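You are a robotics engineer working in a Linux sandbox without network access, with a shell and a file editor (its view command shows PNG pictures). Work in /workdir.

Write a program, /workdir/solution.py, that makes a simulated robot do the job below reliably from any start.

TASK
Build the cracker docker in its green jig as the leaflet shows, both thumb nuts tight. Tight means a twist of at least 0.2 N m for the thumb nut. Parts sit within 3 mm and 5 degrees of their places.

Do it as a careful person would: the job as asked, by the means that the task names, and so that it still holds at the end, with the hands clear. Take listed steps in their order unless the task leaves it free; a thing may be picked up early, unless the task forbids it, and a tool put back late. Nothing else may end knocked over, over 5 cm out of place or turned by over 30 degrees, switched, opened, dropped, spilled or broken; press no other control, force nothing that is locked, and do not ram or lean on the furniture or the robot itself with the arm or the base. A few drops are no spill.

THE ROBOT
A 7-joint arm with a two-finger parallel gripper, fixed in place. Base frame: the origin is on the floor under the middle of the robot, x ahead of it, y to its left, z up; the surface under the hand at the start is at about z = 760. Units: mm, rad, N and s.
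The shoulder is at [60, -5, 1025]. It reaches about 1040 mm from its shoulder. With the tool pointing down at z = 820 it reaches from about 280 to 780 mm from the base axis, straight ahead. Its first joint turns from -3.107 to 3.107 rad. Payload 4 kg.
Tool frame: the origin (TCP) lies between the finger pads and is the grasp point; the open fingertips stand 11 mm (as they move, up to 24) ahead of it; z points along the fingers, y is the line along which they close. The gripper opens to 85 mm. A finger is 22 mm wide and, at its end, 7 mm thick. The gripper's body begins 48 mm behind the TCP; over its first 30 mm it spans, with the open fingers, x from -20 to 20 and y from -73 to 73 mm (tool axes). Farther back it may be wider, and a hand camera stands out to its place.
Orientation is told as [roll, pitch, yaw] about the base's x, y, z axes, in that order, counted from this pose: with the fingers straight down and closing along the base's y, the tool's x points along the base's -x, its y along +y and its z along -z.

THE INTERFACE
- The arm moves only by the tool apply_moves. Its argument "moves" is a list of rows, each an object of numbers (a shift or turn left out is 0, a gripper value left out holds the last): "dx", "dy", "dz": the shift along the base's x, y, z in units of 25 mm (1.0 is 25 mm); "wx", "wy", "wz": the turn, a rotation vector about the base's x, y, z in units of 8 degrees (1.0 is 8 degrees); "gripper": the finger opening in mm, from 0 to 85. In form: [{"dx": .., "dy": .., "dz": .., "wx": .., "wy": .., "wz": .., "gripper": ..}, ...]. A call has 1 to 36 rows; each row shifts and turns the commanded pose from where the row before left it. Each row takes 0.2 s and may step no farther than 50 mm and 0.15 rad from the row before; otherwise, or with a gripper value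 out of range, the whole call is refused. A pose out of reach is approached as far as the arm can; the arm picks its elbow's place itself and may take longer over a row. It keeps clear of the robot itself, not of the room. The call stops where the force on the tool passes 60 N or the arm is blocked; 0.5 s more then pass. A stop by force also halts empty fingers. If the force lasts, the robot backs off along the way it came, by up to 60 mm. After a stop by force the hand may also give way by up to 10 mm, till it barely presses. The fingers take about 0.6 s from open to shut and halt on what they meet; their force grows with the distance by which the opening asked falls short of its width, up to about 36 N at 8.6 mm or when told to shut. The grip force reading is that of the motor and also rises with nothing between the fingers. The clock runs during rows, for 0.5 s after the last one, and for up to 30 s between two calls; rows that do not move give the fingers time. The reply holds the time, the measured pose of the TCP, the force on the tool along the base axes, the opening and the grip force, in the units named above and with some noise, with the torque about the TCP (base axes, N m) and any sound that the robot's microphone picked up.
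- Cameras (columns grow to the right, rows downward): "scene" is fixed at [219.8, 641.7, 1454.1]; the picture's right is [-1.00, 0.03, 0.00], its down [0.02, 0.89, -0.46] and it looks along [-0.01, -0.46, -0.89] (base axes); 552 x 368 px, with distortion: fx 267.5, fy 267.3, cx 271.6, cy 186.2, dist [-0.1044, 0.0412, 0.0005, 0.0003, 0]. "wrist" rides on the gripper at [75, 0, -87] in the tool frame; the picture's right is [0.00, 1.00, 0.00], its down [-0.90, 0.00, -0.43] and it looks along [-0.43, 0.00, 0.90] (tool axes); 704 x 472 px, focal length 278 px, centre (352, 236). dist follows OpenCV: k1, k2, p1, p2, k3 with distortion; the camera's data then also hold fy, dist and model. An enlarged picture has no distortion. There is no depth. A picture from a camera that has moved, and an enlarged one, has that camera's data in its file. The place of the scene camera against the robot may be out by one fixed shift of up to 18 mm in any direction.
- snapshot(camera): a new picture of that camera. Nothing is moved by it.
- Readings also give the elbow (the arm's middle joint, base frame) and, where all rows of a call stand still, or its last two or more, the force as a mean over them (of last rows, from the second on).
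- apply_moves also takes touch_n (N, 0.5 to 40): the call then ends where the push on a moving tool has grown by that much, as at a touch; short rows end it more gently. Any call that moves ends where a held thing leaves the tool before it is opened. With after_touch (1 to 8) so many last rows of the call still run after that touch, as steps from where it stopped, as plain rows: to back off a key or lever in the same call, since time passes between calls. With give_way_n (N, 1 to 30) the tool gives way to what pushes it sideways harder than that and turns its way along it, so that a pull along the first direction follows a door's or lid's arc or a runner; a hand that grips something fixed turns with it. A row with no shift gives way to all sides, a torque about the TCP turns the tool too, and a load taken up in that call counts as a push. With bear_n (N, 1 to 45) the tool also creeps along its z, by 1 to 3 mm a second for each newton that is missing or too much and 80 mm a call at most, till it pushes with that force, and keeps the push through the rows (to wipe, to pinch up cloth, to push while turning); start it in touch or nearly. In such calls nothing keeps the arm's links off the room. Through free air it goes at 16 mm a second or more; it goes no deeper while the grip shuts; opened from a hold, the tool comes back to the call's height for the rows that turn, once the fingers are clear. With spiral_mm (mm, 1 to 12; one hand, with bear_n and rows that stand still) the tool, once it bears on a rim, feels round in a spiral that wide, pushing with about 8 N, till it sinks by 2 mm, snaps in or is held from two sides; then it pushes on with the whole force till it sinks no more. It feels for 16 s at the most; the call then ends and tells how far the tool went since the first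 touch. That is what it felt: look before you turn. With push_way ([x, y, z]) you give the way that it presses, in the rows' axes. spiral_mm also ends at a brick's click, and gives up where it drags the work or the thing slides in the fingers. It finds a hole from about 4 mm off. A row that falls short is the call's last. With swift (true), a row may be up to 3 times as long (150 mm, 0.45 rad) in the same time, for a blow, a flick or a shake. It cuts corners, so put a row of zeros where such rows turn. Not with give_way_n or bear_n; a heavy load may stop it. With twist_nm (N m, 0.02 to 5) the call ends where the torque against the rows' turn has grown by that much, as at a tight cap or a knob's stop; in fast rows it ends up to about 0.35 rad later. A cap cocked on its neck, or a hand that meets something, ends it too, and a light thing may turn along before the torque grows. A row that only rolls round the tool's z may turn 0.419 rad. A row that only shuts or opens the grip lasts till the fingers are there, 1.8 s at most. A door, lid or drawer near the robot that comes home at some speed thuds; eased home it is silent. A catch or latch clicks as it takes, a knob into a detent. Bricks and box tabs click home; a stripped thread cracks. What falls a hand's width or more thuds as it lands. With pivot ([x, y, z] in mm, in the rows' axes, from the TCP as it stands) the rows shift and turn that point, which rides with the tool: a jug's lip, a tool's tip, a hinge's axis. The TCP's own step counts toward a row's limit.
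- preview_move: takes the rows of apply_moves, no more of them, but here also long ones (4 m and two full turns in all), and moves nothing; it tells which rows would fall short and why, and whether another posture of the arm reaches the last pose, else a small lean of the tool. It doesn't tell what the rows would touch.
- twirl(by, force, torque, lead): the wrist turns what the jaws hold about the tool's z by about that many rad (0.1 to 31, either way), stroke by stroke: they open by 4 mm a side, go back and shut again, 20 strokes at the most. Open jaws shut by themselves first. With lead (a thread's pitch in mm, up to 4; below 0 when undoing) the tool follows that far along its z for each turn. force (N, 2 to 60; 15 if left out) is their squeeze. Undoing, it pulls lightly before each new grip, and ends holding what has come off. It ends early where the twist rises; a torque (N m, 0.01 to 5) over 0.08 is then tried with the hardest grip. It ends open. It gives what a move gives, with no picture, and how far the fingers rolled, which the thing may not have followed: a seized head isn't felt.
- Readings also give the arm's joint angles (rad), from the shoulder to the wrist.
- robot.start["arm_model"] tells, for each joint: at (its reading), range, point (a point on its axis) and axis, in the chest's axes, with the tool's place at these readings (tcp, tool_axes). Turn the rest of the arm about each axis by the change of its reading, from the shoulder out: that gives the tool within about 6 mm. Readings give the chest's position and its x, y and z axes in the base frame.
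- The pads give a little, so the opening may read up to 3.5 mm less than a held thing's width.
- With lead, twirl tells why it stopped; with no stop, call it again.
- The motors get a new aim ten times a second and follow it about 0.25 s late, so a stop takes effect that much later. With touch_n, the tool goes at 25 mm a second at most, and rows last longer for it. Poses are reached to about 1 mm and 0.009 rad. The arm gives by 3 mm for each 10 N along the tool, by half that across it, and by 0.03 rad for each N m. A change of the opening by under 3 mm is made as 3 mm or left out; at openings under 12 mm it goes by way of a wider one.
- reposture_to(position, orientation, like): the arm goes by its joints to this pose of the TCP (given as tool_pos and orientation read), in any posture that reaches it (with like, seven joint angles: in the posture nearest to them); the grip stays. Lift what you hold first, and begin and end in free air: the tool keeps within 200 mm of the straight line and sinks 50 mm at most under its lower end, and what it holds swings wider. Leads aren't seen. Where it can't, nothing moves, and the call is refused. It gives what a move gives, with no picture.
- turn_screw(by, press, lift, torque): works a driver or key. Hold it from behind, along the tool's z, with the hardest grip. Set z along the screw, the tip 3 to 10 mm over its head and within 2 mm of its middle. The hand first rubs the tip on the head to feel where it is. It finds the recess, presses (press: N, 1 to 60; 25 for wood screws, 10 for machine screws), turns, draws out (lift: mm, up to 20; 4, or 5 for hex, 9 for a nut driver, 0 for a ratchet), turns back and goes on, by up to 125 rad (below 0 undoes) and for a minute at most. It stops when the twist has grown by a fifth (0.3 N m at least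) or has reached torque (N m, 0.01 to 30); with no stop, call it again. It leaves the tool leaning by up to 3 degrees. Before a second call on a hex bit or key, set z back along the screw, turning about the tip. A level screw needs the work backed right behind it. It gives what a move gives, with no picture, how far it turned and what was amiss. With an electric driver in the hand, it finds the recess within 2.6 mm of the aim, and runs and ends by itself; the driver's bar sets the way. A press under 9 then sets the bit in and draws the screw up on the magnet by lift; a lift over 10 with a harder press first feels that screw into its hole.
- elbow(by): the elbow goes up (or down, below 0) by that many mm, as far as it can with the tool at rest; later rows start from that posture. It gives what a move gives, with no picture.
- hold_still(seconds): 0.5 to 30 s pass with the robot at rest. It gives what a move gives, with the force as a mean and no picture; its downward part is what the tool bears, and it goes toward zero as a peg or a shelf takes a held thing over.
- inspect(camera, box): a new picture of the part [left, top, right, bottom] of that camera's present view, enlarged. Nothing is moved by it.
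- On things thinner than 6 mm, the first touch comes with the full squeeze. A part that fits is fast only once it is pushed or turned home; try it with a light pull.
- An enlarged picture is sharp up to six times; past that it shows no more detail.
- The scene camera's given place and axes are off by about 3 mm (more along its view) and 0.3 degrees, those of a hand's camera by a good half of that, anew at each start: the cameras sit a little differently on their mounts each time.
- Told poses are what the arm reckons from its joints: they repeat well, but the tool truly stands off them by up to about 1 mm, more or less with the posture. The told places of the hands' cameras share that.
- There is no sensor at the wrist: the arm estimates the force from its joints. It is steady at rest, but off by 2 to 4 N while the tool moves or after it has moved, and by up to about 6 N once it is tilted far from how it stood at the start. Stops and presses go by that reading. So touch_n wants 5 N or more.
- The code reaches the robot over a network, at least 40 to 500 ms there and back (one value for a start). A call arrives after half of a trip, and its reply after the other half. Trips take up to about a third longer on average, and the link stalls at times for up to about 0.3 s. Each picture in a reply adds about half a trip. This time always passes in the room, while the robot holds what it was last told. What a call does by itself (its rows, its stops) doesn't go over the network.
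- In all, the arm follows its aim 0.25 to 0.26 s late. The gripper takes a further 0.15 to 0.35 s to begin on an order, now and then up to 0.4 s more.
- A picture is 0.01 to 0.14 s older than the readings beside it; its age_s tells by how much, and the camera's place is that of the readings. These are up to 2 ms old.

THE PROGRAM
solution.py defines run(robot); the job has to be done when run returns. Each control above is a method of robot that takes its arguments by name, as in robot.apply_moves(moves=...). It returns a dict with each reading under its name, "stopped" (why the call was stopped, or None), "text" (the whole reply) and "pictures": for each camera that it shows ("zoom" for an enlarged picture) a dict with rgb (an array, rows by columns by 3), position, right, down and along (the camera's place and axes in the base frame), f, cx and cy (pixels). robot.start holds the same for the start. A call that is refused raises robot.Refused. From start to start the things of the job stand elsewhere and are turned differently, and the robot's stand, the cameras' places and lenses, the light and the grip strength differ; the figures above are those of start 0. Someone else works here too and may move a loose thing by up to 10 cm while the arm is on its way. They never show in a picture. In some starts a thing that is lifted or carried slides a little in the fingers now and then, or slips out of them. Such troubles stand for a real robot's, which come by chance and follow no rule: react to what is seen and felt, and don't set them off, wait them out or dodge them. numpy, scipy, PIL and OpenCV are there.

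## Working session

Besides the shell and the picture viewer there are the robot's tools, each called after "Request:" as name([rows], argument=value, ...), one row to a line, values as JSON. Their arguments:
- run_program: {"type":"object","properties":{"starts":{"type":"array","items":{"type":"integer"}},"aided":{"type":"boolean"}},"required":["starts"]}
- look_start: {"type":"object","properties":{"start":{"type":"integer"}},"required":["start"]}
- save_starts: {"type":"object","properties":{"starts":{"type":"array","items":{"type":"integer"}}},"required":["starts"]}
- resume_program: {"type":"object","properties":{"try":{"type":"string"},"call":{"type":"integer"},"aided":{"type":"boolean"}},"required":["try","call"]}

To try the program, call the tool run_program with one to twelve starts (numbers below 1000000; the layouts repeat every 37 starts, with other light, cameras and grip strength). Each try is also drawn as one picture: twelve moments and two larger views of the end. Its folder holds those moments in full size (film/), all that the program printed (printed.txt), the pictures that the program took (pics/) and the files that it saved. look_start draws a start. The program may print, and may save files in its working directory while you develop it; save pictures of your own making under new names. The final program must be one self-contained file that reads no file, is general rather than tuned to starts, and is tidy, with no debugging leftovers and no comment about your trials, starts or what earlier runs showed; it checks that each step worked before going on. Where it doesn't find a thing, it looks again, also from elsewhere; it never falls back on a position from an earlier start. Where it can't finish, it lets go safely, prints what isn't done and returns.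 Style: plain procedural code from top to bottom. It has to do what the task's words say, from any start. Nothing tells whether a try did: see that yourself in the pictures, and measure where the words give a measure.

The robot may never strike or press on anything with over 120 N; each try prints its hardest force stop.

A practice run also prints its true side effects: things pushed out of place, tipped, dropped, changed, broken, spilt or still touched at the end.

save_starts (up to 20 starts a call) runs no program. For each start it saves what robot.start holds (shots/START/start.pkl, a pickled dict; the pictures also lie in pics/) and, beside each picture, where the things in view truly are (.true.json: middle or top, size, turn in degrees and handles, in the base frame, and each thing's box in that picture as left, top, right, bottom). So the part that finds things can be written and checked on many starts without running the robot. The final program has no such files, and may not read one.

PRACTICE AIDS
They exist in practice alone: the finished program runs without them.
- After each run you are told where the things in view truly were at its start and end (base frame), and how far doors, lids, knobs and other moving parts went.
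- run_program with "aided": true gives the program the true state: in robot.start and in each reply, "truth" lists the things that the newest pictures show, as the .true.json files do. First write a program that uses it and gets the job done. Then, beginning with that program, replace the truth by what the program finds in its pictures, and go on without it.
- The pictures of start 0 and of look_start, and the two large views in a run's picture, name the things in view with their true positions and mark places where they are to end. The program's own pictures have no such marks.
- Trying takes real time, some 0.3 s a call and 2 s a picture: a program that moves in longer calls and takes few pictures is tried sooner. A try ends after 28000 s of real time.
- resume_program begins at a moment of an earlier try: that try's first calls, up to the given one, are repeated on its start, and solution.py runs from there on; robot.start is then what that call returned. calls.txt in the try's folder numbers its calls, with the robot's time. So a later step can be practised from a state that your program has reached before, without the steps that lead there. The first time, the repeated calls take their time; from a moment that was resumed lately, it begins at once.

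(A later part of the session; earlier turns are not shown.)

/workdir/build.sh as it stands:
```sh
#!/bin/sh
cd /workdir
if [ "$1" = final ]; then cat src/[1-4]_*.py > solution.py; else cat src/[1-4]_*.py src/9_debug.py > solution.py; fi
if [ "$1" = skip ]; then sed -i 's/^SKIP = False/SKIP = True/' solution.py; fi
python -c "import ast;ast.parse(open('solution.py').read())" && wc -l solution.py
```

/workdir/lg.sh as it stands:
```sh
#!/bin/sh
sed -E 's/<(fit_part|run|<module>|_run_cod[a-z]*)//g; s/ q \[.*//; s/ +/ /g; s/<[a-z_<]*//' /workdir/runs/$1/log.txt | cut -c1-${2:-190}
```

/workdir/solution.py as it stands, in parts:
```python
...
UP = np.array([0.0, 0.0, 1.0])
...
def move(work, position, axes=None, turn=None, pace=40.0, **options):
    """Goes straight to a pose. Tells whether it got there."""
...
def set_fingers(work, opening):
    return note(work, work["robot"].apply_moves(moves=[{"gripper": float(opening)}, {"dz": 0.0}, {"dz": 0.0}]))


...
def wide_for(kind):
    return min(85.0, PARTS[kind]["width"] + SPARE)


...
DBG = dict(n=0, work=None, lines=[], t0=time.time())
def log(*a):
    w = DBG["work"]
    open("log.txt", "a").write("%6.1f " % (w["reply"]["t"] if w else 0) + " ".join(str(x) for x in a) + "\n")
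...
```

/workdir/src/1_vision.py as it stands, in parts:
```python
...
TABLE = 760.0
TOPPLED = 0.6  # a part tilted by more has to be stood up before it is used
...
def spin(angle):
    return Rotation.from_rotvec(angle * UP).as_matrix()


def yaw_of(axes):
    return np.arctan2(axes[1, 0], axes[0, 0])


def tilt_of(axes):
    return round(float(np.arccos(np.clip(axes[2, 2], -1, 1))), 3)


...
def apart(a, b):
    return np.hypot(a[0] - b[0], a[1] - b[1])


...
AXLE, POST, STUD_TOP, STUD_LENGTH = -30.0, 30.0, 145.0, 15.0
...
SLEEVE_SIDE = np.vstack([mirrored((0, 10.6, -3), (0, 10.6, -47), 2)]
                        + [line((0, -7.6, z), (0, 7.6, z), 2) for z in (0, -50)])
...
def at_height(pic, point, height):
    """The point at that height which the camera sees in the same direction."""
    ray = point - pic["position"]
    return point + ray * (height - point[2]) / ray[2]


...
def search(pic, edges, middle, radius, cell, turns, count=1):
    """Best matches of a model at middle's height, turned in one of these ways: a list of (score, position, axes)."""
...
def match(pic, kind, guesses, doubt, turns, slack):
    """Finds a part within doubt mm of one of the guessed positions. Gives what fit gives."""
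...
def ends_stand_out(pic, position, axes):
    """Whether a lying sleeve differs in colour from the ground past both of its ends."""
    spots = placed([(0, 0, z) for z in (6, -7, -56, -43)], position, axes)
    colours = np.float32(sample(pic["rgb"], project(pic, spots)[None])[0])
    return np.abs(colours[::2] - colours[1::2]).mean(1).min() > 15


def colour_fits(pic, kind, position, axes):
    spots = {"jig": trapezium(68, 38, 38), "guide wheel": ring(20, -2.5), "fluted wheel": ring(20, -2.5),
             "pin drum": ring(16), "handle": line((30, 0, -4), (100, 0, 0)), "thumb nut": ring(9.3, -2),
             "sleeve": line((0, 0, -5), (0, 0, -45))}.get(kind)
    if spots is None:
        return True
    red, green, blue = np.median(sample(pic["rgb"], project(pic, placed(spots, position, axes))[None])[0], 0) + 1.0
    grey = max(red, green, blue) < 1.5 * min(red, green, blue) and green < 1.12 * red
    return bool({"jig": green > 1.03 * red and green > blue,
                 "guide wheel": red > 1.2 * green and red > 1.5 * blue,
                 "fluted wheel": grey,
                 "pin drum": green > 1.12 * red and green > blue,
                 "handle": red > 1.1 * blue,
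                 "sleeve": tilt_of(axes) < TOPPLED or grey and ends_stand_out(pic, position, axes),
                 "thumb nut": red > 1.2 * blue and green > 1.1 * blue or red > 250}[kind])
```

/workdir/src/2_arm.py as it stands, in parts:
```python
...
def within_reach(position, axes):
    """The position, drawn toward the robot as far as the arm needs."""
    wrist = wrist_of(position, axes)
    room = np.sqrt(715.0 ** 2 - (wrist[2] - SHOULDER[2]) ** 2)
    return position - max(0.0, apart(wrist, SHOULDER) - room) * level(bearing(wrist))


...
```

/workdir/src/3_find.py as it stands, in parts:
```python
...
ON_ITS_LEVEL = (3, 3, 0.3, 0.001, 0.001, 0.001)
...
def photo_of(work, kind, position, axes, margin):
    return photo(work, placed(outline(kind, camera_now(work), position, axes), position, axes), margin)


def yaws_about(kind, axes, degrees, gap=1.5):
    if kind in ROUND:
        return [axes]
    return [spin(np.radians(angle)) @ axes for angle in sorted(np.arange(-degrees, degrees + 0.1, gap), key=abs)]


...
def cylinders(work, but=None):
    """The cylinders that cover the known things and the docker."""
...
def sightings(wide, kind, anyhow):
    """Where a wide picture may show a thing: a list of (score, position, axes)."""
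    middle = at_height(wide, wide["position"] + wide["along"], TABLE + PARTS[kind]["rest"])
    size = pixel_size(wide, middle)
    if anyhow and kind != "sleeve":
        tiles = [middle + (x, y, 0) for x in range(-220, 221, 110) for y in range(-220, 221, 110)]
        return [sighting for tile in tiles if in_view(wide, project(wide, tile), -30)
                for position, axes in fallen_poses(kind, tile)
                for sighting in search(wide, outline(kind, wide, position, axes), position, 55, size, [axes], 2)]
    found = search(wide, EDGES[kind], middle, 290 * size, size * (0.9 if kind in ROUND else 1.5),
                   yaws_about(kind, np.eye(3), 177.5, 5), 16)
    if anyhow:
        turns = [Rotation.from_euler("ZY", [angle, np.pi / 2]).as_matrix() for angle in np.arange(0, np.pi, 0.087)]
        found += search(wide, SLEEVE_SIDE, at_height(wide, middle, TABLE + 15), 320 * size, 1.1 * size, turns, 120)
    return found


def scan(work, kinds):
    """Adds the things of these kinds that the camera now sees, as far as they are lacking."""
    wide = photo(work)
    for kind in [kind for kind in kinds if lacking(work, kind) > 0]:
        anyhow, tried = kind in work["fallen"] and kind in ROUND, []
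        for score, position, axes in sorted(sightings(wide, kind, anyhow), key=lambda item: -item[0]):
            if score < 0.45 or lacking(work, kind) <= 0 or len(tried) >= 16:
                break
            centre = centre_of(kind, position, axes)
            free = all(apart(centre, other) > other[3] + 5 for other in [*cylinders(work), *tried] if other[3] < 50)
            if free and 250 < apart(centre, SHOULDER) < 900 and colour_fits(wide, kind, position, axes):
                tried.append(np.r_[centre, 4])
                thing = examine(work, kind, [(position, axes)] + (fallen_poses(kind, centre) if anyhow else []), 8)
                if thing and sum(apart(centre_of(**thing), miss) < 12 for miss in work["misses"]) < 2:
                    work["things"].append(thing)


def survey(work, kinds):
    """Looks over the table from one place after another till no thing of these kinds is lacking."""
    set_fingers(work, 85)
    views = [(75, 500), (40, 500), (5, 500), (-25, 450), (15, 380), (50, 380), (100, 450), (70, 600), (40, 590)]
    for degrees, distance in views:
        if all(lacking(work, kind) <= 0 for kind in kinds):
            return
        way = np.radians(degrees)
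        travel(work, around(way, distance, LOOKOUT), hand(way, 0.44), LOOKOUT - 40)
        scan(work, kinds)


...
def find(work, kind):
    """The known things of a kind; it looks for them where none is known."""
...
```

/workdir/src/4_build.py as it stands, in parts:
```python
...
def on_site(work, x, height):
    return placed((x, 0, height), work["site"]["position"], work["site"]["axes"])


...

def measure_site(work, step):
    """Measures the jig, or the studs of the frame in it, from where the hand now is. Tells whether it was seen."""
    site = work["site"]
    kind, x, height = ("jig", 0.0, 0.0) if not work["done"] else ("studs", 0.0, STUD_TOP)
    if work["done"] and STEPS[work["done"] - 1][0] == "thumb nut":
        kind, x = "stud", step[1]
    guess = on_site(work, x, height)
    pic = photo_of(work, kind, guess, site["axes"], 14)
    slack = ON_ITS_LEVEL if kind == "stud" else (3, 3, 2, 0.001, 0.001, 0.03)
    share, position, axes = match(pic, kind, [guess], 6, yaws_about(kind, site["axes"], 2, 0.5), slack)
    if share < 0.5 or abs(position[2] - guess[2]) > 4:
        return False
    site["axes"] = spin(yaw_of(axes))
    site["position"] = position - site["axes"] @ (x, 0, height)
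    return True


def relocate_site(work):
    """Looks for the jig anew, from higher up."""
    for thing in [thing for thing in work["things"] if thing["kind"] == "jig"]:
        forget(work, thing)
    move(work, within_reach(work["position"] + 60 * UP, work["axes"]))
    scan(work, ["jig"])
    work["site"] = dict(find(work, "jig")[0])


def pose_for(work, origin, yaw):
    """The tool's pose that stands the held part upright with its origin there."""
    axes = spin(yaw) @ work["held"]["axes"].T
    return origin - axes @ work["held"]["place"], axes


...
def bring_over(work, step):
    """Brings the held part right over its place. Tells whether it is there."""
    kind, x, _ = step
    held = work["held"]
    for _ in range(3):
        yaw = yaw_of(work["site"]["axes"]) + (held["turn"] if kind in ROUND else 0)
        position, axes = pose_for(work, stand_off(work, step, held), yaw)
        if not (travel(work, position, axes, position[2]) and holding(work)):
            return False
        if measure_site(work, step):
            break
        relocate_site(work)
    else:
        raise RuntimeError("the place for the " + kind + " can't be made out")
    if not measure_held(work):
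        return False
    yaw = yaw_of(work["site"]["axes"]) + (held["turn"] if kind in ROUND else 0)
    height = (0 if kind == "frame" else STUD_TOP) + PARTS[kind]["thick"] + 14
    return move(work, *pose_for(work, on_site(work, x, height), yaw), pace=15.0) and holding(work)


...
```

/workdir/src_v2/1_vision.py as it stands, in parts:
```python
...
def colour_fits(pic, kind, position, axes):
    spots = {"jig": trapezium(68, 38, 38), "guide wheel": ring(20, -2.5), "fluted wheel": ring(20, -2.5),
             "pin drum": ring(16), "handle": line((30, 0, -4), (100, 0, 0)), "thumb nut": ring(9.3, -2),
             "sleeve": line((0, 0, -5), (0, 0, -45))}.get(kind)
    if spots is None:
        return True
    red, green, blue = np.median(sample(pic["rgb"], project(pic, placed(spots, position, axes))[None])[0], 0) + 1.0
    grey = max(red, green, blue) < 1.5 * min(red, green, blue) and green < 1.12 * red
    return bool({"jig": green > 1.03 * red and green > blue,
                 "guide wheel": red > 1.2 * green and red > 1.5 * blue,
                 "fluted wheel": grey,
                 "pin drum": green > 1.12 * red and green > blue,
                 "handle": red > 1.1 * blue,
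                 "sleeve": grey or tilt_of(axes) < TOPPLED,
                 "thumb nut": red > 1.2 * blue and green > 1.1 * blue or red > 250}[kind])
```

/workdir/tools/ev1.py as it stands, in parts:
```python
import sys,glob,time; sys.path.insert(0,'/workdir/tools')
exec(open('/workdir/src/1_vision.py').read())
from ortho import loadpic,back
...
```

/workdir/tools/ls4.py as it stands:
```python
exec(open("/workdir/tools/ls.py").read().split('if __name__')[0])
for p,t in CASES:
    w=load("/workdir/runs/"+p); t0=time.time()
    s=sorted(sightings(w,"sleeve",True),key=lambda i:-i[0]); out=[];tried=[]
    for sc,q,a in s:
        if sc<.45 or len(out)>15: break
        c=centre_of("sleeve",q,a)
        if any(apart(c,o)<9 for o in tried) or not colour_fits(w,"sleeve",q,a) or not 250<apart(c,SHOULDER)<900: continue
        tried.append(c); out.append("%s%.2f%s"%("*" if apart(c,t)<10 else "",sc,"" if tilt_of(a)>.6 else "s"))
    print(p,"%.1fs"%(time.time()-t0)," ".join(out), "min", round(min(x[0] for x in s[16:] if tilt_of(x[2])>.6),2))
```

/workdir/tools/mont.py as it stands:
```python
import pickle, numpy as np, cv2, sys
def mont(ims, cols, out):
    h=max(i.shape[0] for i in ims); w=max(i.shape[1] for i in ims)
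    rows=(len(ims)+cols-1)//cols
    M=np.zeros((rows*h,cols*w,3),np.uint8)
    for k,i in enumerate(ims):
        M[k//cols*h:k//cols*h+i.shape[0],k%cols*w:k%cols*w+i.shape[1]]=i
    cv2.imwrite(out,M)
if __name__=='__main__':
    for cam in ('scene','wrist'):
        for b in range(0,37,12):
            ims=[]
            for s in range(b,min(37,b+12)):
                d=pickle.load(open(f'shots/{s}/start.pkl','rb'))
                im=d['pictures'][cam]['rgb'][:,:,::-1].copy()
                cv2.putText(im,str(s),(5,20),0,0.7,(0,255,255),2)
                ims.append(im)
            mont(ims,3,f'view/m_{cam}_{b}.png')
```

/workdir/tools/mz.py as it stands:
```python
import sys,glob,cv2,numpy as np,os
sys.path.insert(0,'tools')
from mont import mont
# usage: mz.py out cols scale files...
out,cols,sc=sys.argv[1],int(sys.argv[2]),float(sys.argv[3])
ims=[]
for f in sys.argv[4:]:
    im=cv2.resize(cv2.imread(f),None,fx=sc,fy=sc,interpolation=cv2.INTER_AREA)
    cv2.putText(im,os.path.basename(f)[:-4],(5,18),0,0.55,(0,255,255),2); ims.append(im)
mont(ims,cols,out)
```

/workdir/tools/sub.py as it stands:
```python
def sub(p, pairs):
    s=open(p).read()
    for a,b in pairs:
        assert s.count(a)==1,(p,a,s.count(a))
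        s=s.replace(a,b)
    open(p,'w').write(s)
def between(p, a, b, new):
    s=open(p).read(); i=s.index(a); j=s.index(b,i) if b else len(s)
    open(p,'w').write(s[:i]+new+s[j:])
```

```bash
cd /workdir; python - <<'EOF'
import sys; sys.path.insert(0,"/workdir/tools")
from sub import *
sub("/workdir/src/1_vision.py",[
('''"sleeve": tilt_of(axes) < TOPPLED or grey and ends_stand_out(pic, position, axes),''','''"sleeve": grey or tilt_of(axes) < TOPPLED,'''),
("(6, -7, -56, -43)","(9, -10, -59, -40)"),
])
sub("/workdir/src/3_find.py",[
('''        found += search(wide, SLEEVE_SIDE, at_height(wide, middle, TABLE + 15), 320 * size, 1.1 * size, turns, 120)
''','''        lying = search(wide, SLEEVE_SIDE, at_height(wide, middle, TABLE + 15), 320 * size, 1.1 * size, turns, 120)
        found += [sighting for sighting in lying if ends_stand_out(wide, *sighting[1:])]
''')])
EOF
python tools/ls4.py; for s in 19 23 29 31 33 35 36 11 13; do echo "== $s: $(./lg.sh 033_start$s 120 | grep -c 'take False') failed takes; $(tail -1 runs/033_start$s/log.txt | cut -c1-8)"; ./lg.sh 033_start$s 150 | grep "IN THE WAY\|BLOCKED\|STAND"; done
```

```text
033_start21/pics/393_wrist 1.3s 0.90s 0.76s 0.63s *0.59 0.55 0.53s 0.51 0.50 0.50 0.48 0.47 0.46s min 0.47
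033_start34/pics/440_wrist 1.4s 0.66s 0.66s 0.63s 0.59s *0.58 0.55 0.55 0.55 0.52 0.52s 0.50s 0.49 0.48 min 0.46
033_start12/pics/368_wrist 1.4s 0.92s 0.71s 0.70s 0.58s *0.55 0.54s 0.54 0.53s 0.53s 0.52 0.50 0.48 0.47 0.47 min 0.43
033_start12/pics/410_wrist 1.4s 0.73s 0.65s 0.60s *0.57 0.53s 0.53s 0.53 0.52 0.50 0.49s 0.48s 0.48s 0.46s 0.46 min 0.43
033_start12/pics/492_wrist 1.4s 0.73 0.72s 0.64s *0.59 0.58s 0.58s 0.57 0.56s 0.51 0.48 0.48 0.47 0.47 0.47 0.46 0.45 min 0.43
033_start34/pics/389_wrist 1.3s 0.93s 0.70s 0.67s *0.66 0.63s 0.59 0.57 0.52 0.50 0.50 0.49 0.49 0.49s 0.48s 0.47 0.47 min 0.44
== 19: 4 failed takes; 1042.5  
 778.9 BLOCKED cheek plate [768.9 154. 779. ]
 800.1 IN THE WAY [('thumb nut', array([740.1, 126.6, 775. ]))]
 838.6 IN THE WAY [('thumb nut', array([739.3, 124.5, 775. ]))]
== 23: 5 failed takes; 2270.9  
1031.6 STAND sleeve [838.6 259.7 774.6] tilt 89 {'heading': 134, 'lean': -32, 'stand': 57} cost 8.22
1109.7 STAND sleeve [834.2 315.8 776.2] tilt 88 {'heading': 134, 'lean': -32, 'stand': 56} cost 14.37
1714.0 STAND sleeve [466.8 114.2 771.5] tilt 91 {'heading': 5, 'lean': -32, 'stand': 57} cost 0.00
2011.8 BLOCKED cheek plate [735.1 117. 779. ]
2033.5 IN THE WAY [('thumb nut', array([705.4, 90.2, 775. ]))]
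== 29: 2 failed takes; 1383.3  
 768.9 STAND sleeve [436.7 197.6 772.3] tilt 90 {'heading': 16, 'lean': -32, 'stand': 57} cost 0.00
1002.8 BLOCKED cheek plate [581.8 203.2 779. ]
1031.6 IN THE WAY []
1173.0 STAND thumb nut [534. 101.7 764.3] tilt 179 {'heading': -350, 'lean': -32, 'stand': 57} cost 0.00
1224.8 STAND thumb nut [479.5 89.4 778.7] tilt 89 {'heading': 91, 'lean': -32, 'stand': 57} cost 0.02
== 31: 2 failed takes; 1391.6  
 978.3 BLOCKED cheek plate [726.7 193.1 779. ]
1004.6 IN THE WAY [('thumb nut', array([696.5, 167. , 775. ]))]
1175.8 STAND thumb nut [655. 125.5 764.3] tilt 179 {'heading': -67, 'lean': -32, 'stand': 57} cost 0.02
1228.8 STAND thumb nut [617.3 84.8 779.8] tilt 88 {'heading': 88, 'lean': -32, 'stand': 56} cost 0.02
== 33: 3 failed takes; 1726.2  
 727.4 STAND sleeve [369.4 209. 773.5] tilt 88 {'heading': 41, 'lean': 0, 'stand': 57} cost 0.00
 776.0 BLOCKED handle [503.3 155.9 790. ]
 851.5 IN THE WAY []
 911.8 STAND sleeve [496.6 -74.4 784.5] tilt 74 {'heading': -38, 'lean': -24, 'stand': 50} cost 0.01
 933.0 STAND sleeve [482. 145. 773.6] tilt 89 {'heading': 99, 'lean': -32, 'stand': 57} cost 0.02
1084.3 STAND sleeve [498.4 139.9 773.4] tilt 89 {'heading': 116, 'lean': -32, 'stand': 57} cost 0.03
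1472.7 STAND thumb nut [591.2 68.6 764.4] tilt 178 {'heading': -42, 'lean': -32, 'stand': 57} cost 0.01
1510.5 STAND thumb nut [591.3 69.9 764.2] tilt 179 {'heading': 56, 'lean': -32, 'stand': 57} cost 0.01
1612.7 STAND thumb nut [521.2 40. 779.2] tilt 90 {'heading': 82, 'lean': -32, 'stand': 57} cost 0.02
== 35: 7 failed takes; 1596.5  
1019.1 STAND sleeve [475.7 276.5 783.1] tilt 78 {'heading': 146, 'lean': -24, 'stand': 54} cost 0.03
1219.1 BLOCKED cheek plate [769.9 223.6 779. ]
1244.4 IN THE WAY [('thumb nut', array([742.2, 197.6, 775. ]))]
1289.0 IN THE WAY [('thumb nut', array([742.2, 196.1, 775. ]))]
1348.2 IN THE WAY [('thumb nut', array([742. , 194.2, 775. ]))]
== 36: 6 failed takes; 1140.0  
 808.1 BLOCKED cheek plate [696.7 153.4 779. ]
 830.5 IN THE WAY [('thumb nut', array([667.7, 127.5, 775. ]))]
 870.8 IN THE WAY [('thumb nut', array([667.3, 126.4, 775. ]))]
 911.7 IN THE WAY [('thumb nut', array([667. , 123.9, 775. ]))]
== 11: 2 failed takes; 1003.2  
 779.4 BLOCKED cheek plate [798.4 123.3 786. ]
 800.8 IN THE WAY [('thumb nut', array([770.5, 95.7, 775. ]))]
== 13: 2 failed takes; 1365.3  
 803.2 STAND sleeve [588.8 131.9 774.2] tilt 91 {'heading': 110, 'lean': -32, 'stand': 57} cost 0.03
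1012.7 BLOCKED cheek plate [767.2 226. 779. ]
1244.3 STAND thumb nut [740.6 195.9 779.3] tilt 43 {'heading': 148, 'lean': -8, 'stand': 35} cost 0.05
```

```bash
cd /workdir; cat > src/7_drop.py <<'EOF'


_take = take
def take(work, plan):
    if "drops" not in DBG:
        DBG["rng"] = np.random.default_rng(int(abs(work["position"][0] * 100)))
        DBG["drops"] = [10, 12]
    rng, ok = DBG["rng"], _take(work, plan)
    if ok and "stand" not in plan and work["done"] in DBG["drops"]:
        DBG["drops"].remove(work["done"])
        h = rng.choice([75, 95, 135]); kind = work["held"]["kind"]
        rot = Rotation.from_rotvec(rng.normal(0, 0.1, 3) * (1, 1, 0)).as_matrix()
        move(work, work["position"] + (h - 55) * UP + np.r_[rng.normal(0, 4, 2), 0], rot @ work["axes"])
        set_fingers(work, wide_for(kind)); set_fingers(work, 0)
        log("DROP", kind, h, work["position"])
        return False
    return ok
EOF
./build.sh skip && cat src/7_drop.py >> solution.py
```

```text
1304 solution.py
```

Request:
run_program(starts=[21,34,12,23,33,35], aided=true)

```text
start 21: the program ran to its end; ended at 954 s after 495 calls; force stops 0; side effects: none; picture: runs/034_start21/film.png
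truly, at the start (base frame, mm): docker jig middle [325.0, 453.0, 770.0], turned -45.0 degrees; docker frame middle [503.0, 352.0, 839.0], turned -46.0 degrees; guide wheel middle [-51.0, 698.0, 778.0], turned -44.0 degrees; pin drum middle [8.0, 641.0, 774.0], turned -44.0 degrees; fluted wheel middle [67.0, 584.0, 778.0], turned -44.0 degrees; pin drum middle [126.0, 527.0, 774.0], turned -44.0 degrees; fluted wheel middle [81.0, 716.0, 778.0], turned -44.0 degrees; pin drum middle [22.0, 773.0, 774.0], turned -44.0 degrees; fluted wheel middle [427.0, 309.0, 778.0], turned -46.0 degrees; pin drum middle [140.0, 659.0, 774.0], turned -44.0 degrees; guide wheel middle [199.0, 602.0, 778.0], turned -44.0 degrees; spacer sleeve middle [362.0, 260.0, 789.0], turned -46.0 degrees; spacer sleeve middle [407.0, 213.0, 789.0], turned -46.0 degrees; docker handle middle [529.0, 202.0, 779.0], turned -46.0 degrees; cheek plate middle [614.0, 237.0, 776.0], turned -46.0 degrees; thumb nut middle [459.0, 160.0, 771.0], turned -46.0 degrees
truly, at the end (base frame, mm): docker jig middle [325.0, 453.0, 770.0], turned -45.0 degrees; docker frame middle [323.0, 454.0, 849.0], turned -46.0 degrees; guide wheel middle [304.0, 474.0, 785.0], turned -167.0 degrees; pin drum middle [304.0, 473.0, 859.0], turned 135.0 degrees; fluted wheel middle [304.0, 473.0, 844.0], turned -140.0 degrees; pin drum middle [304.0, 474.0, 889.0], turned 147.0 degrees; fluted wheel middle [304.0, 473.0, 814.0], turned -158.0 degrees; pin drum middle [304.0, 474.0, 800.0], turned 175.0 degrees; fluted wheel middle [305.0, 473.0, 874.0], turned -172.0 degrees; pin drum middle [304.0, 473.0, 829.0], turned -153.0 degrees; guide wheel middle [304.0, 474.0, 904.0], turned 153.0 degrees; spacer sleeve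 middle [347.0, 431.0, 805.0], turned 99.0 degrees; spacer sleeve middle [347.0, 430.0, 886.0], turned 21.0 degrees; docker handle middle [383.0, 393.0, 843.0], turned -46.0 degrees; cheek plate middle [323.0, 454.0, 914.0], turned -46.0 degrees; thumb nut middle [346.0, 431.0, 931.0], turned -143.0 degrees
The docker is built and both thumb nuts are tight.

start 34: the program ran to its end; ended at 2101 s after 696 calls; force stops 0; side effects: none; picture: runs/034_start34/film.png
truly, at the start (base frame, mm): docker jig middle [436.0, 337.0, 770.0], turned 4.0 degrees; docker frame middle [650.0, 272.0, 839.0], turned -46.0 degrees; guide wheel middle [119.0, 613.0, 778.0], turned -50.0 degrees; pin drum middle [172.0, 550.0, 774.0], turned -50.0 degrees; fluted wheel middle [225.0, 488.0, 778.0], turned -50.0 degrees; pin drum middle [278.0, 425.0, 774.0], turned -50.0 degrees; fluted wheel middle [252.0, 617.0, 778.0], turned -50.0 degrees; pin drum middle [199.0, 680.0, 774.0], turned -50.0 degrees; fluted wheel middle [574.0, 228.0, 778.0], turned -46.0 degrees; pin drum middle [305.0, 555.0, 774.0], turned -50.0 degrees; guide wheel middle [358.0, 492.0, 778.0], turned -50.0 degrees; spacer sleeve middle [510.0, 179.0, 789.0], turned -46.0 degrees; spacer sleeve middle [555.0, 133.0, 789.0], turned -46.0 degrees; docker handle middle [677.0, 123.0, 779.0], turned -46.0 degrees; cheek plate middle [762.0, 158.0, 776.0], turned -46.0 degrees; thumb nut middle [608.0, 80.0, 771.0], turned -46.0 degrees
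truly, at the end (base frame, mm): docker jig middle [436.0, 337.0, 770.0], turned 4.0 degrees; docker frame middle [433.0, 337.0, 849.0], turned 4.0 degrees; guide wheel middle [407.0, 335.0, 785.0], turned -87.0 degrees; fluted wheel middle [406.0, 335.0, 874.0], turned -157.0 degrees; fluted wheel middle [406.0, 335.0, 814.0], turned -159.0 degrees; fluted wheel middle [406.0, 335.0, 844.0], turned -105.0 degrees; guide wheel middle [406.0, 335.0, 904.0], turned -67.0 degrees; spacer sleeve middle [467.0, 339.0, 886.0], turned -114.0 degrees; docker handle middle [519.0, 342.0, 843.0], turned 4.0 degrees; cheek plate middle [433.0, 336.0, 914.0], turned 4.0 degrees; thumb nut middle [466.0, 339.0, 931.0], turned -144.0 degrees; thumb nut middle [406.0, 335.0, 931.0], turned -138.0 degrees; sponge middle [573.0, 453.0, 776.0]; wheel tray middle [238.0, 553.0, 769.0], turned -50.0 degrees; docker tray middle [646.0, 159.0, 769.0], turned -46.0 degrees
The docker is built and both thumb nuts are tight.

start 12: the program ran to its end; ended at 1006 s after 501 calls; force stops 0; side effects: none; picture: runs/034_start12/film.png
truly, at the start (base frame, mm): docker jig middle [385.0, 316.0, 770.0], turned 59.0 degrees; docker frame middle [588.0, 264.0, 839.0], turned -44.0 degrees; guide wheel middle [89.0, 587.0, 778.0], turned -48.0 degrees; pin drum middle [145.0, 526.0, 774.0], turned -48.0 degrees; fluted wheel middle [200.0, 466.0, 778.0], turned -48.0 degrees; pin drum middle [255.0, 405.0, 774.0], turned -48.0 degrees; fluted wheel middle [222.0, 596.0, 778.0], turned -48.0 degrees; pin drum middle [166.0, 657.0, 774.0], turned -48.0 degrees; fluted wheel middle [513.0, 218.0, 778.0], turned -44.0 degrees; pin drum middle [277.0, 535.0, 774.0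], turned -48.0 degrees; guide wheel middle [332.0, 475.0, 778.0], turned -48.0 degrees; spacer sleeve middle [450.0, 168.0, 789.0], turned -44.0 degrees; spacer sleeve middle [497.0, 123.0, 789.0], turned -44.0 degrees; docker handle middle [619.0, 115.0, 779.0], turned -44.0 degrees; cheek plate middle [703.0, 152.0, 776.0], turned -44.0 degrees; thumb nut middle [551.0, 70.0, 771.0], turned -44.0 degrees
truly, at the end (base frame, mm): docker jig middle [385.0, 316.0, 770.0], turned 59.0 degrees; docker frame middle [383.0, 314.0, 849.0], turned 59.0 degrees; guide wheel middle [369.0, 291.0, 785.0], turned 18.0 degrees; pin drum middle [369.0, 291.0, 829.0], turned 31.0 degrees; fluted wheel middle [369.0, 291.0, 874.0], turned -41.0 degrees; pin drum middle [368.0, 291.0, 859.0], turned 68.0 degrees; fluted wheel middle [369.0, 291.0, 814.0], turned 45.0 degrees; pin drum middle [369.0, 290.0, 889.0], turned -60.0 degrees; fluted wheel middle [369.0, 291.0, 844.0], turned 13.0 degrees; pin drum middle [369.0, 291.0, 800.0], turned 48.0 degrees; guide wheel middle [369.0, 291.0, 904.0], turned 50.0 degrees; spacer sleeve middle [400.0, 342.0, 886.0], turned 105.0 degrees; spacer sleeve middle [400.0, 342.0, 805.0], turned 4.0 degrees; docker handle middle [427.0, 388.0, 843.0], turned 59.0 degrees; cheek plate middle [383.0, 314.0, 914.0], turned 59.0 degrees; thumb nut middle [369.0, 291.0, 931.0], turned -133.0 degrees
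The docker is built and both thumb nuts are tight.

start 23: the program ran to its end; ended at 936 s after 480 calls; force stops 0; side effects: none; picture: runs/034_start23/film.png
truly, at the start (base frame, mm): docker jig middle [419.0, 313.0, 770.0], turned 168.0 degrees; docker frame middle [618.0, 233.0, 839.0], turned -45.0 degrees; guide wheel middle [71.0, 543.0, 778.0], turned -44.0 degrees; pin drum middle [129.0, 486.0, 774.0], turned -44.0 degrees; fluted wheel middle [188.0, 429.0, 778.0], turned -44.0 degrees; pin drum middle [247.0, 371.0, 774.0], turned -44.0 degrees; fluted wheel middle [202.0, 560.0, 778.0], turned -44.0 degrees; pin drum middle [143.0, 618.0, 774.0], turned -44.0 degrees; fluted wheel middle [542.0, 189.0, 778.0], turned -45.0 degrees; pin drum middle [261.0, 503.0, 774.0], turned -44.0 degrees; guide wheel middle [319.0, 446.0, 778.0], turned -44.0 degrees; spacer sleeve middle [479.0, 139.0, 789.0], turned -45.0 degrees; spacer sleeve middle [525.0, 93.0, 789.0], turned -45.0 degrees; docker handle middle [647.0, 84.0, 779.0], turned -45.0 degrees; cheek plate middle [731.0, 120.0, 776.0], turned -45.0 degrees; thumb nut middle [578.0, 40.0, 771.0], turned -45.0 degrees
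truly, at the end (base frame, mm): docker jig middle [419.0, 313.0, 770.0], turned 168.0 degrees; docker frame middle [422.0, 313.0, 849.0], turned 168.0 degrees; guide wheel middle [448.0, 307.0, 785.0], turned -10.0 degrees; pin drum middle [448.0, 307.0, 859.0], turned 62.0 degrees; fluted wheel middle [449.0, 307.0, 874.0], turned 18.0 degrees; pin drum middle [449.0, 308.0, 889.0], turned 107.0 degrees; fluted wheel middle [449.0, 307.0, 814.0], turned 88.0 degrees; pin drum middle [448.0, 307.0, 800.0], turned -20.0 degrees; fluted wheel middle [448.0, 307.0, 844.0], turned 61.0 degrees; pin drum middle [448.0, 307.0, 829.0], turned 76.0 degrees; guide wheel middle [448.0, 307.0, 904.0], turned 104.0 degrees; spacer sleeve middle [390.0, 320.0, 805.0], turned 97.0 degrees; spacer sleeve middle [389.0, 320.0, 886.0], turned 13.0 degrees; docker handle middle [338.0, 330.0, 843.0], turned 168.0 degrees; cheek plate middle [422.0, 313.0, 914.0], turned 168.0 degrees; thumb nut middle [577.0, 42.0, 771.0], turned -43.0 degrees
Not finished: no jig is to be seen. Parts not fitted: ['thumb nut', 'thumb nut']

start 33: the program ran to its end; ended at 1098 s after 514 calls; force stops 0; side effects: none; picture: runs/034_start33/film.png
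truly, at the start (base frame, mm): docker jig middle [325.0, 382.0, 770.0], turned -45.0 degrees; docker frame middle [512.0, 269.0, 839.0], turned -45.0 degrees; guide wheel middle [-74.0, 612.0, 778.0], turned -45.0 degrees; pin drum middle [-16.0, 555.0, 774.0], turned -45.0 degrees; fluted wheel middle [42.0, 497.0, 778.0], turned -45.0 degrees; pin drum middle [100.0, 439.0, 774.0], turned -45.0 degrees; fluted wheel middle [57.0, 628.0, 778.0], turned -45.0 degrees; pin drum middle [-1.0, 686.0, 774.0], turned -45.0 degrees; fluted wheel middle [436.0, 224.0, 778.0], turned -45.0 degrees; pin drum middle [115.0, 571.0, 774.0], turned -45.0 degrees; guide wheel middle [173.0, 513.0, 778.0], turned -45.0 degrees; spacer sleeve middle [373.0, 175.0, 789.0], turned -45.0 degrees; spacer sleeve middle [419.0, 129.0, 789.0], turned -45.0 degrees; docker handle middle [541.0, 120.0, 779.0], turned -45.0 degrees; cheek plate middle [625.0, 156.0, 776.0], turned -45.0 degrees; thumb nut middle [472.0, 76.0, 771.0], turned -45.0 degrees
truly, at the end (base frame, mm): docker jig middle [325.0, 382.0, 770.0], turned -45.0 degrees; docker frame middle [323.0, 384.0, 849.0], turned -44.0 degrees; guide wheel middle [304.0, 404.0, 785.0], turned 137.0 degrees; pin drum middle [303.0, 404.0, 859.0], turned 133.0 degrees; fluted wheel middle [304.0, 403.0, 844.0], turned -141.0 degrees; fluted wheel middle [303.0, 404.0, 814.0], turned -144.0 degrees; fluted wheel middle [303.0, 404.0, 874.0], turned 160.0 degrees; pin drum middle [304.0, 404.0, 829.0], turned 146.0 degrees; guide wheel middle [303.0, 404.0, 904.0], turned -126.0 degrees; spacer sleeve middle [346.0, 361.0, 886.0], turned 90.0 degrees; spacer sleeve middle [347.0, 362.0, 805.0], turned 60.0 degrees; docker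 handle middle [384.0, 325.0, 843.0], turned -44.0 degrees; cheek plate middle [323.0, 385.0, 914.0], turned -44.0 degrees; thumb nut middle [346.0, 361.0, 931.0], turned -128.0 degrees; thumb nut middle [303.0, 403.0, 931.0], turned -121.0 degrees; sponge middle [431.0, 453.0, 776.0]
The docker is built and both thumb nuts are tight.

start 35: the program ran to its end; ended at 1014 s after 487 calls; force stops 0; side effects: none; picture: runs/034_start35/film.png
truly, at the start (base frame, mm): docker jig middle [389.0, 458.0, 770.0], turned 31.0 degrees; docker frame middle [656.0, 336.0, 839.0], turned -45.0 degrees; guide wheel middle [64.0, 716.0, 778.0], turned -46.0 degrees; pin drum middle [121.0, 657.0, 774.0], turned -46.0 degrees; fluted wheel middle [179.0, 598.0, 778.0], turned -46.0 degrees; pin drum middle [236.0, 539.0, 774.0], turned -46.0 degrees; fluted wheel middle [196.0, 730.0, 778.0], turned -46.0 degrees; pin drum middle [139.0, 788.0, 774.0], turned -46.0 degrees; fluted wheel middle [580.0, 292.0, 778.0], turned -45.0 degrees; pin drum middle [253.0, 671.0, 774.0], turned -46.0 degrees; guide wheel middle [310.0, 612.0, 778.0], turned -46.0 degrees; spacer sleeve middle [516.0, 243.0, 789.0], turned -45.0 degrees; spacer sleeve middle [562.0, 197.0, 789.0], turned -45.0 degrees; docker handle middle [684.0, 187.0, 779.0], turned -45.0 degrees; cheek plate middle [768.0, 222.0, 776.0], turned -45.0 degrees; thumb nut middle [615.0, 143.0, 771.0], turned -45.0 degrees
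truly, at the end (base frame, mm): docker jig middle [389.0, 458.0, 770.0], turned 31.0 degrees; docker frame middle [387.0, 457.0, 849.0], turned 31.0 degrees; guide wheel middle [364.0, 442.0, 785.0], turned -101.0 degrees; pin drum middle [364.0, 443.0, 859.0], turned -78.0 degrees; fluted wheel middle [364.0, 443.0, 844.0], turned -54.0 degrees; pin drum middle [364.0, 443.0, 889.0], turned -126.0 degrees; fluted wheel middle [364.0, 443.0, 814.0], turned -114.0 degrees; pin drum middle [364.0, 443.0, 800.0], turned -120.0 degrees; fluted wheel middle [364.0, 442.0, 874.0], turned -77.0 degrees; pin drum middle [364.0, 443.0, 829.0], turned -131.0 degrees; guide wheel middle [364.0, 442.0, 904.0], turned -103.0 degrees; spacer sleeve middle [416.0, 474.0, 886.0], turned -8.0 degrees; spacer sleeve middle [416.0, 474.0, 805.0], turned -48.0 degrees; docker handle middle [461.0, 501.0, 843.0], turned 31.0 degrees; cheek plate middle [387.0, 457.0, 914.0], turned 31.0 degrees; thumb nut middle [364.0, 443.0, 931.0], turned -140.0 degrees
The docker is built and both thumb nuts are tight.
```

```bash
cd /workdir; ./lg.sh 034_start23 190 | awk '/STEP 13 /{f=1} f' | cut -c1-190 | head -60
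```

```text
 748.0 STEP 13 ('cheek plate', 0.0, 136.5) [735.1 117. 779. ] tilt 0 lean 20 turn 0 side 1 heading 0 real 1302
 759.9 m129 examine cheek plate 0.98 [733.7 117.8 778.8] d [-1.5 0.8 -0.2] rot [0. 0. 0.]
 764.7 m130 examine cheek plate 0.97 [733.4 117.6 779.6] d [-0.3 -0.2 0.6] rot [0. 0. 0.]
 766.6 grip 28.7 38.1
 769.1 take True op 38.1
 778.5 m131 measure_site studs 0.78 [419.4 313.7 925.1] d [-0.2 0.3 0.4] rot [-0. 0. -0.]
 778.5 m132 measure_held cheek plate 0.94 [462.4 265.8 955.1] d [ 1. 0.2 -0.6] rot [-0. 0. -0.2]
 781.4 bring_over True op 38.1
 782.8 lower 154.0 got 153.7 mouth [ 0.2 0.2 -0. ] F [-1.5, 0.2, 1.5] op 38.1
 784.4 lower 135.5 got 136.2 mouth [-0.4 -0.1 -0. ] F [-1.5, 1.5, 1.0] op 38.1
 789.3 m133 is_seated cheek plate 0.90 [419.7 314. 916.3] d [ 0.4 0.3 -0.4] rot [ 0.1 -0.1 0.2]
 789.3 STEP 14 ('thumb nut', -30.0, 151.5) [578.3 38. 779. ] tilt 0 lean 0 turn 5 side 1 heading 4 real 1363
 799.6 m134 examine thumb nut 0.85 [577.8 40.3 778.4] d [-0.5 2.2 -0.6] rot [ 0. 0. -0.]
 804.2 m135 examine thumb nut 0.81 [578. 40. 778.6] d [-0. -0.3 -0.4] rot [0. 0. 0.]
 805.9 grip 28.9 26.9
 808.3 ! ['stopped in row 10: the held thing left the tool; the command'] [577.3 40.1 847.2] op 0.0 F [0.5, -0.7, -1.0]
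 808.3 move failed [577.5 40.3 847. ] err [-0.2 -0.2 0.2] [0.044, 0.7, -0.054, 1.525, 0.049, 0.922, -0.04] F [0.5, -0.7, -1.0]
 808.3 take False op 0.0
 815.0 m136 anyhow thumb nut 0.93 [576.8 42.3 772.5] tilt 1 True
 815.0 m137 seen_anyhow thumb nut 0.93 [576.9 42.3 780. ] d [-0. 0. 0.] rot [0. 0. 0.]
 815.0 STEP 14 ('thumb nut', -30.0, 151.5) [628.3 -11.8 779. ] tilt 0 lean 0 turn 5 side 1 heading -1 real 1418
 831.5 m138 anyhow thumb nut 0.84 [627.3 -9.4 770.5] tilt 1 True
 831.5 m139 seen_anyhow thumb nut 0.85 [627.4 -9.5 778.1] d [0. 0. 0.1] rot [0. 0. 0.]
 836.0 m140 anyhow thumb nut 0.82 [627.3 -9.6 770.6] tilt 1 True
 836.0 m141 seen_anyhow thumb nut 0.82 [627.4 -9.6 778.3] d [0.1 0. 0.2] rot [0. 0. 0.]
 837.8 grip 29.0 26.4
 840.4 take True op 25.6
 848.8 m142 measure_site studs 0.49 [419.4 313.5 924.9] d [ 0. -0.2 -0.2] rot [-0. 0. -0.]
 854.1 ! ['heard: thud'] [ 494.5 264.2 1038.2] op 85.1 F [-0.4, -1.2, -0.3]
```

```bash
cd /workdir; for st in 0 1 9 10 11 12 13 14 15; do echo -n "step $st: "; for f in runs/0{28,31,33,34}_*/log.txt; do awk -v s=$st '/STEP [0-9]+ /{cur=$3} cur==s && /measure_site/{for(i=1;i<=NF;i++) if($i ~ /^(studs|stud|jig)$/){print $(i+1);break}}' $f; done | sort -n | head -12 | tr '\n' ' '; echo; done; grep -l "relocate" runs/0{28,31,33,34}_*/log.txt; grep -h "examine.* jig" runs/034_start23/log.txt | tail -12 | cut -c1-150; F=$(for f in runs/0{28,31,33,34}_*/log.txt; do awk -v f=$f '/STEP [0-9]+ /{cur=$3} cur>=14 && /measure_site/{for(i=1;i<=NF;i++) if($i ~ /^(studs|stud|jig)$/){sub("log.txt","",f); print $(i+1), f $2 ".jpg";break}}' $f; done | sort -n | head -6 | cut -d' ' -f2); echo $F; python tools/mz.py view/a.png 3 0.75 $F
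```

```text
step 0: 0.81 0.81 0.82 0.83 0.83 0.84 0.84 0.84 0.84 0.84 0.84 0.85 
step 1: 0.79 0.81 0.82 0.83 0.83 0.86 0.87 0.87 0.87 0.88 0.88 0.88 
step 9: 0.83 0.83 0.83 0.84 0.84 0.86 0.86 0.88 0.89 0.89 0.89 0.89 
step 10: 0.76 0.78 0.80 0.80 0.80 0.81 0.81 0.82 0.82 0.82 0.83 0.84 
step 11: 0.77 0.79 0.80 0.80 0.80 0.80 0.80 0.80 0.80 0.81 0.81 0.81 
step 12: 0.77 0.78 0.79 0.79 0.80 0.80 0.80 0.80 0.81 0.81 0.82 0.83 
step 13: 0.75 0.78 0.80 0.81 0.81 0.82 0.85 0.85 0.86 0.86 0.86 0.87 
step 14: 0.49 0.53 0.67 0.72 0.72 0.73 0.73 0.74 0.75 0.75 0.77 0.78 
step 15: 0.69 0.70 0.70 0.71 0.72 0.72 0.72 0.73 0.73 0.73 0.75 0.75 
  20.2   m026 examine<scan<survey<run<<module> jig 0.95 [418.5 314.  784.5] d [ 0.2 -0.7  4.5] rot [-0.  -0.   0.6]
runs/034_start23/m142.jpg runs/033_start23/m316.jpg runs/031_start60/m116.jpg runs/033_start23/m327.jpg runs/031_start60/m129.jpg runs/033_start33/m213.jpg
```

View /workdir/view/a.png

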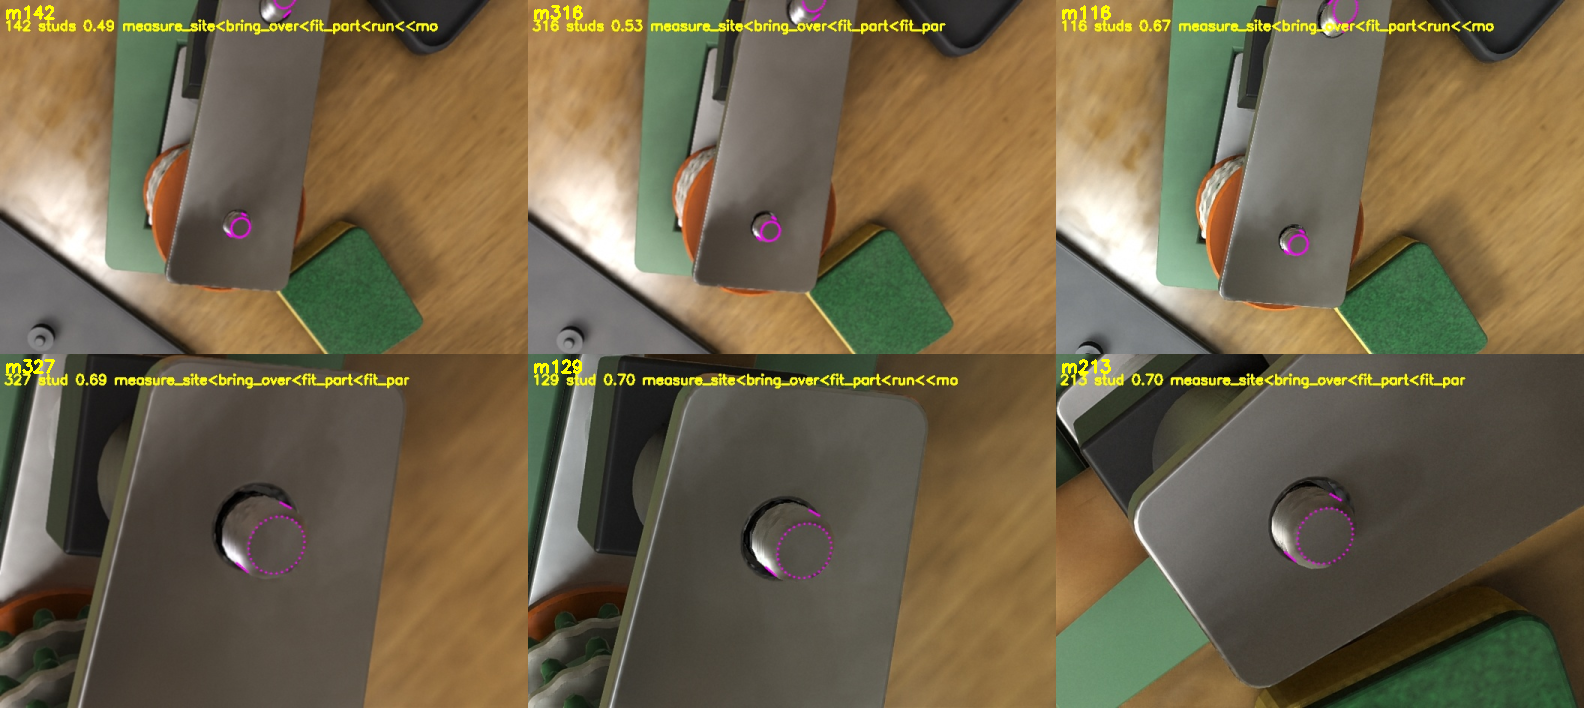

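```bash
cd /workdir; python - <<'EOF'
import sys; sys.path.insert(0,"/workdir/tools")
from sub import *
between("/workdir/src/4_build.py","def measure_site","def pose_for",'''def measure_site(work, step):
    """Measures the jig, or the studs of the frame in it, from where the hand now is. Tells whether it was seen."""
    site = work["site"]
    kind, x, height = {"frame": ("jig", 0.0, 0.0),
                       "thumb nut": ("stud", step[1], STUD_TOP)}.get(step[0], ("studs", 0.0, STUD_TOP))
    guess = on_site(work, x, height)
    pic = photo_of(work, kind, guess, site["axes"], 14)
    slack = ON_ITS_LEVEL if kind == "stud" else (3, 3, 2, 0.001, 0.001, 0.03)
    share, position, axes = match(pic, kind, [guess], 6, yaws_about(kind, site["axes"], 2, 0.5), slack)
    if share < 0.5 or abs(position[2] - guess[2]) > 4:
        return False
    site["axes"] = spin(yaw_of(axes))
    site["position"] = position - site["axes"] @ (x, 0, height)
    return True


def confirm_site(work, step):
    """Measures the site from here or from higher up. Failing that, it looks for the jig anew and tells False."""
    for _ in range(2):
        if measure_site(work, step):
            return True
        move(work, within_reach(work["position"] + 35 * UP + 15 * work["axes"][:, 0], work["axes"]))
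    work["things"] = [thing for thing in work["things"] if thing["kind"] != "jig"]
    scan(work, ["jig"])
    jig = find(work, "jig")[0]
    seen_reversed = jig["axes"][:, 0] @ work["site"]["axes"][:, 0] < 0
    work["site"] = dict(jig, axes=spin(np.pi * seen_reversed) @ jig["axes"])
    return False


''')
sub("/workdir/src/4_build.py",[
('''        if measure_site(work, step):
            break
        relocate_site(work)
''','''        if confirm_site(work, step):
            break
''')])
sub("/workdir/src/3_find.py",[
('''    set_fingers(work, 85)
    views =''','''    if not work["held"]:
        set_fingers(work, 85)
    views ='''),
('''            free = all(apart(centre, other) > other[3] + 5 for other in [*cylinders(work), *tried] if other[3] < 50)
''','''            taken = [other for other in cylinders(work) if other[3] < 50 and kind != "jig"] + tried
            free = all(apart(centre, other) > other[3] + 5 for other in taken)
''')])
EOF
./lg.sh 034_start34 150 | awk '/STEP 10 /{f=1} f' | grep "STEP\|STAND\|DROP\|take\|set_down\|True\|!" | grep -v "bring_over\|examine" | head -70
```

```text
 501.4 STEP 10 ('sleeve', 30.0, 50) [553.5 135.1 814. ] tilt 0 lean 0 turn 0 side -1 heading 15 real 891
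 519.9 take True op 21.6
 524.0 ! ['heard: thud'] [558.1 133.6 954.4] op 32.8 F [-0.4, 0.5, 0.5]
 525.8 DROP sleeve 135 [558.1 133.6 954.4]
 532.6 m107 anyhow sleeve 0.92 [556.3 88.6 779.5] tilt 78 True
 532.6 STEP 10 ('sleeve', 30.0, 50) [509.9 179.7 814. ] tilt 0 lean 0 turn 0 side -1 heading 22 real 960
 553.0 m108 anyhow sleeve 0.89 [509.6 179. 789.3] tilt 1 True
 558.5 m110 anyhow sleeve 0.89 [509.2 178.7 787.8] tilt 0 True
 564.0 take True op 21.1
 586.5 STEP 11 ('handle', 30.0, 80) [639.7 160.2 790. ] tilt 0 lean 0 turn 0 side -1 heading 0 real 1062
 605.4 take True op 30.1
 642.6 press_home True op 42.4
 642.6 STAND sleeve [555.7 64.1 784.7] tilt 78 {'heading': -91, 'lean': -24, 'stand': 54} cost 0.03
 652.2 m120 anyhow sleeve 0.92 [556. 89.7 779.3] tilt 78 True
 657.9 m121 anyhow sleeve 0.83 [556.1 90.2 779.3] tilt 78 True
 663.4 take True op 20.8
 681.4 ! ['stopped in row 11: TOUCH; the commanded pose now lies on the'] [554.6 125.3 813.6] op 20.8 F [4.2, -0.5, 3.3]
 689.9 set_down None op 33.3
 696.6 m122 anyhow sleeve 0.78 [552.7 134.7 787.4] tilt 5 True
 696.6 STEP 12 ('sleeve', 30.0, 130) [554.2 136.1 814. ] tilt 0 lean 0 turn 0 side -1 heading 16 real 1272
 712.6 m124 anyhow sleeve 0.90 [553.9 136.1 789.2] tilt 1 True
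 718.0 m126 anyhow sleeve 0.90 [553.3 135.7 788.3] tilt 0 True
 723.2 take True op 21.6
 727.4 ! ['heard: thud'] [555.8 138. 912.7] op 32.3 F [1.2, 1.3, 0.3]
 729.1 DROP sleeve 95 [555.7 138. 912.8]
 869.3 m147 anyhow sleeve 0.73 [ 56.3 407.6 775.7] tilt 87 True
 869.3 STAND sleeve [ 74.4 390.5 777. ] tilt 87 {'heading': 137, 'lean': -32, 'stand': 57} cost 0.01
 887.2 take False op 33.3
 994.7 m176 anyhow sleeve 0.73 [117.4 419.1 779.5] tilt 76 True
 994.7 STAND sleeve [100.2 402. 785.6] tilt 76 {'heading': -135, 'lean': -24, 'stand': 52} cost 0.05
1046.2 take False op 32.3
1132.7 m193 anyhow sleeve 0.73 [ 56.7 408.2 774.6] tilt 90 True
1132.7 STAND sleeve [ 39.1 426. 774.8] tilt 90 {'heading': 135, 'lean': -32, 'stand': 57} cost 0.01
1148.4 take False op 33.3
1259.0 m219 anyhow sleeve 0.73 [ 55.9 407. 775.1] tilt 90 True
1259.0 m222 anyhow sleeve 0.72 [117.9 418.2 778.7] tilt 76 True
1259.0 STAND sleeve [100.8 401.1 784.8] tilt 76 {'heading': -135, 'lean': -24, 'stand': 52} cost 0.05
1316.1 take False op 32.8
1430.3 m247 anyhow sleeve 0.74 [ 56.1 407.2 775.4] tilt 87 True
1430.3 m249 anyhow sleeve 0.72 [117.5 418.5 778.5] tilt 76 True
1503.1 m260 anyhow sleeve 0.72 [651.5 389. 773.4] tilt 84 True
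1503.1 STAND sleeve [666.1 368.9 776.2] tilt 84 {'heading': -54, 'lean': 0, 'stand': 57} cost 1.03
1555.7 take False op 33.3
1831.9 m303 anyhow sleeve 0.83 [522.7 76.5 778.3] tilt 71 True
1831.9 STAND sleeve [537.5 94.8 786.6] tilt 71 {'heading': 51, 'lean': -16, 'stand': 54} cost 0.01
1863.7 m304 anyhow sleeve 0.90 [522. 75.4 777.6] tilt 70 True
1869.7 m305 anyhow sleeve 0.85 [521.7 74.9 777.7] tilt 70 True
1875.3 take True op 22.1
1889.0 ! ['stopped in row 11: TOUCH; the commanded pose now lies on the'] [553.9 125.8 812.8] op 22.1 F [4.9, 0.4, 2.2]
1897.5 set_down None op 32.8
1904.3 m306 anyhow sleeve 0.80 [551.2 137.1 787.8] tilt 5 True
1904.3 STEP 12 ('sleeve', 30.0, 130) [553. 138.2 814. ] tilt 0 lean 0 turn 0 side -1 heading 16 real 3507
1923.1 m308 anyhow sleeve 0.92 [553. 138.5 789.6] tilt 1 True
1928.6 m310 anyhow sleeve 0.88 [552.6 138.3 788.5] tilt 0 True
1933.9 take True op 21.6
1955.3 STEP 13 ('cheek plate', 0.0, 136.5) [760.9 157.4 779. ] tilt 0 lean 20 turn 0 side 1 heading 0 real 3586
1974.3 take True op 38.1
1993.6 STEP 14 ('thumb nut', -30.0, 151.5) [656. 29.2 775. ] tilt 0 lean 0 turn 169 side 1 heading 3 real 3652
2012.8 take True op 26.9
2036.5 start_nut True op 26.9
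2041.0 STEP 15 ('thumb nut', 30.0, 151.5) [606.9 79.3 775. ] tilt 0 lean 0 turn 170 side 1 heading 8 real 3769
2060.1 take True op 26.9
2083.5 start_nut True op 26.9
```

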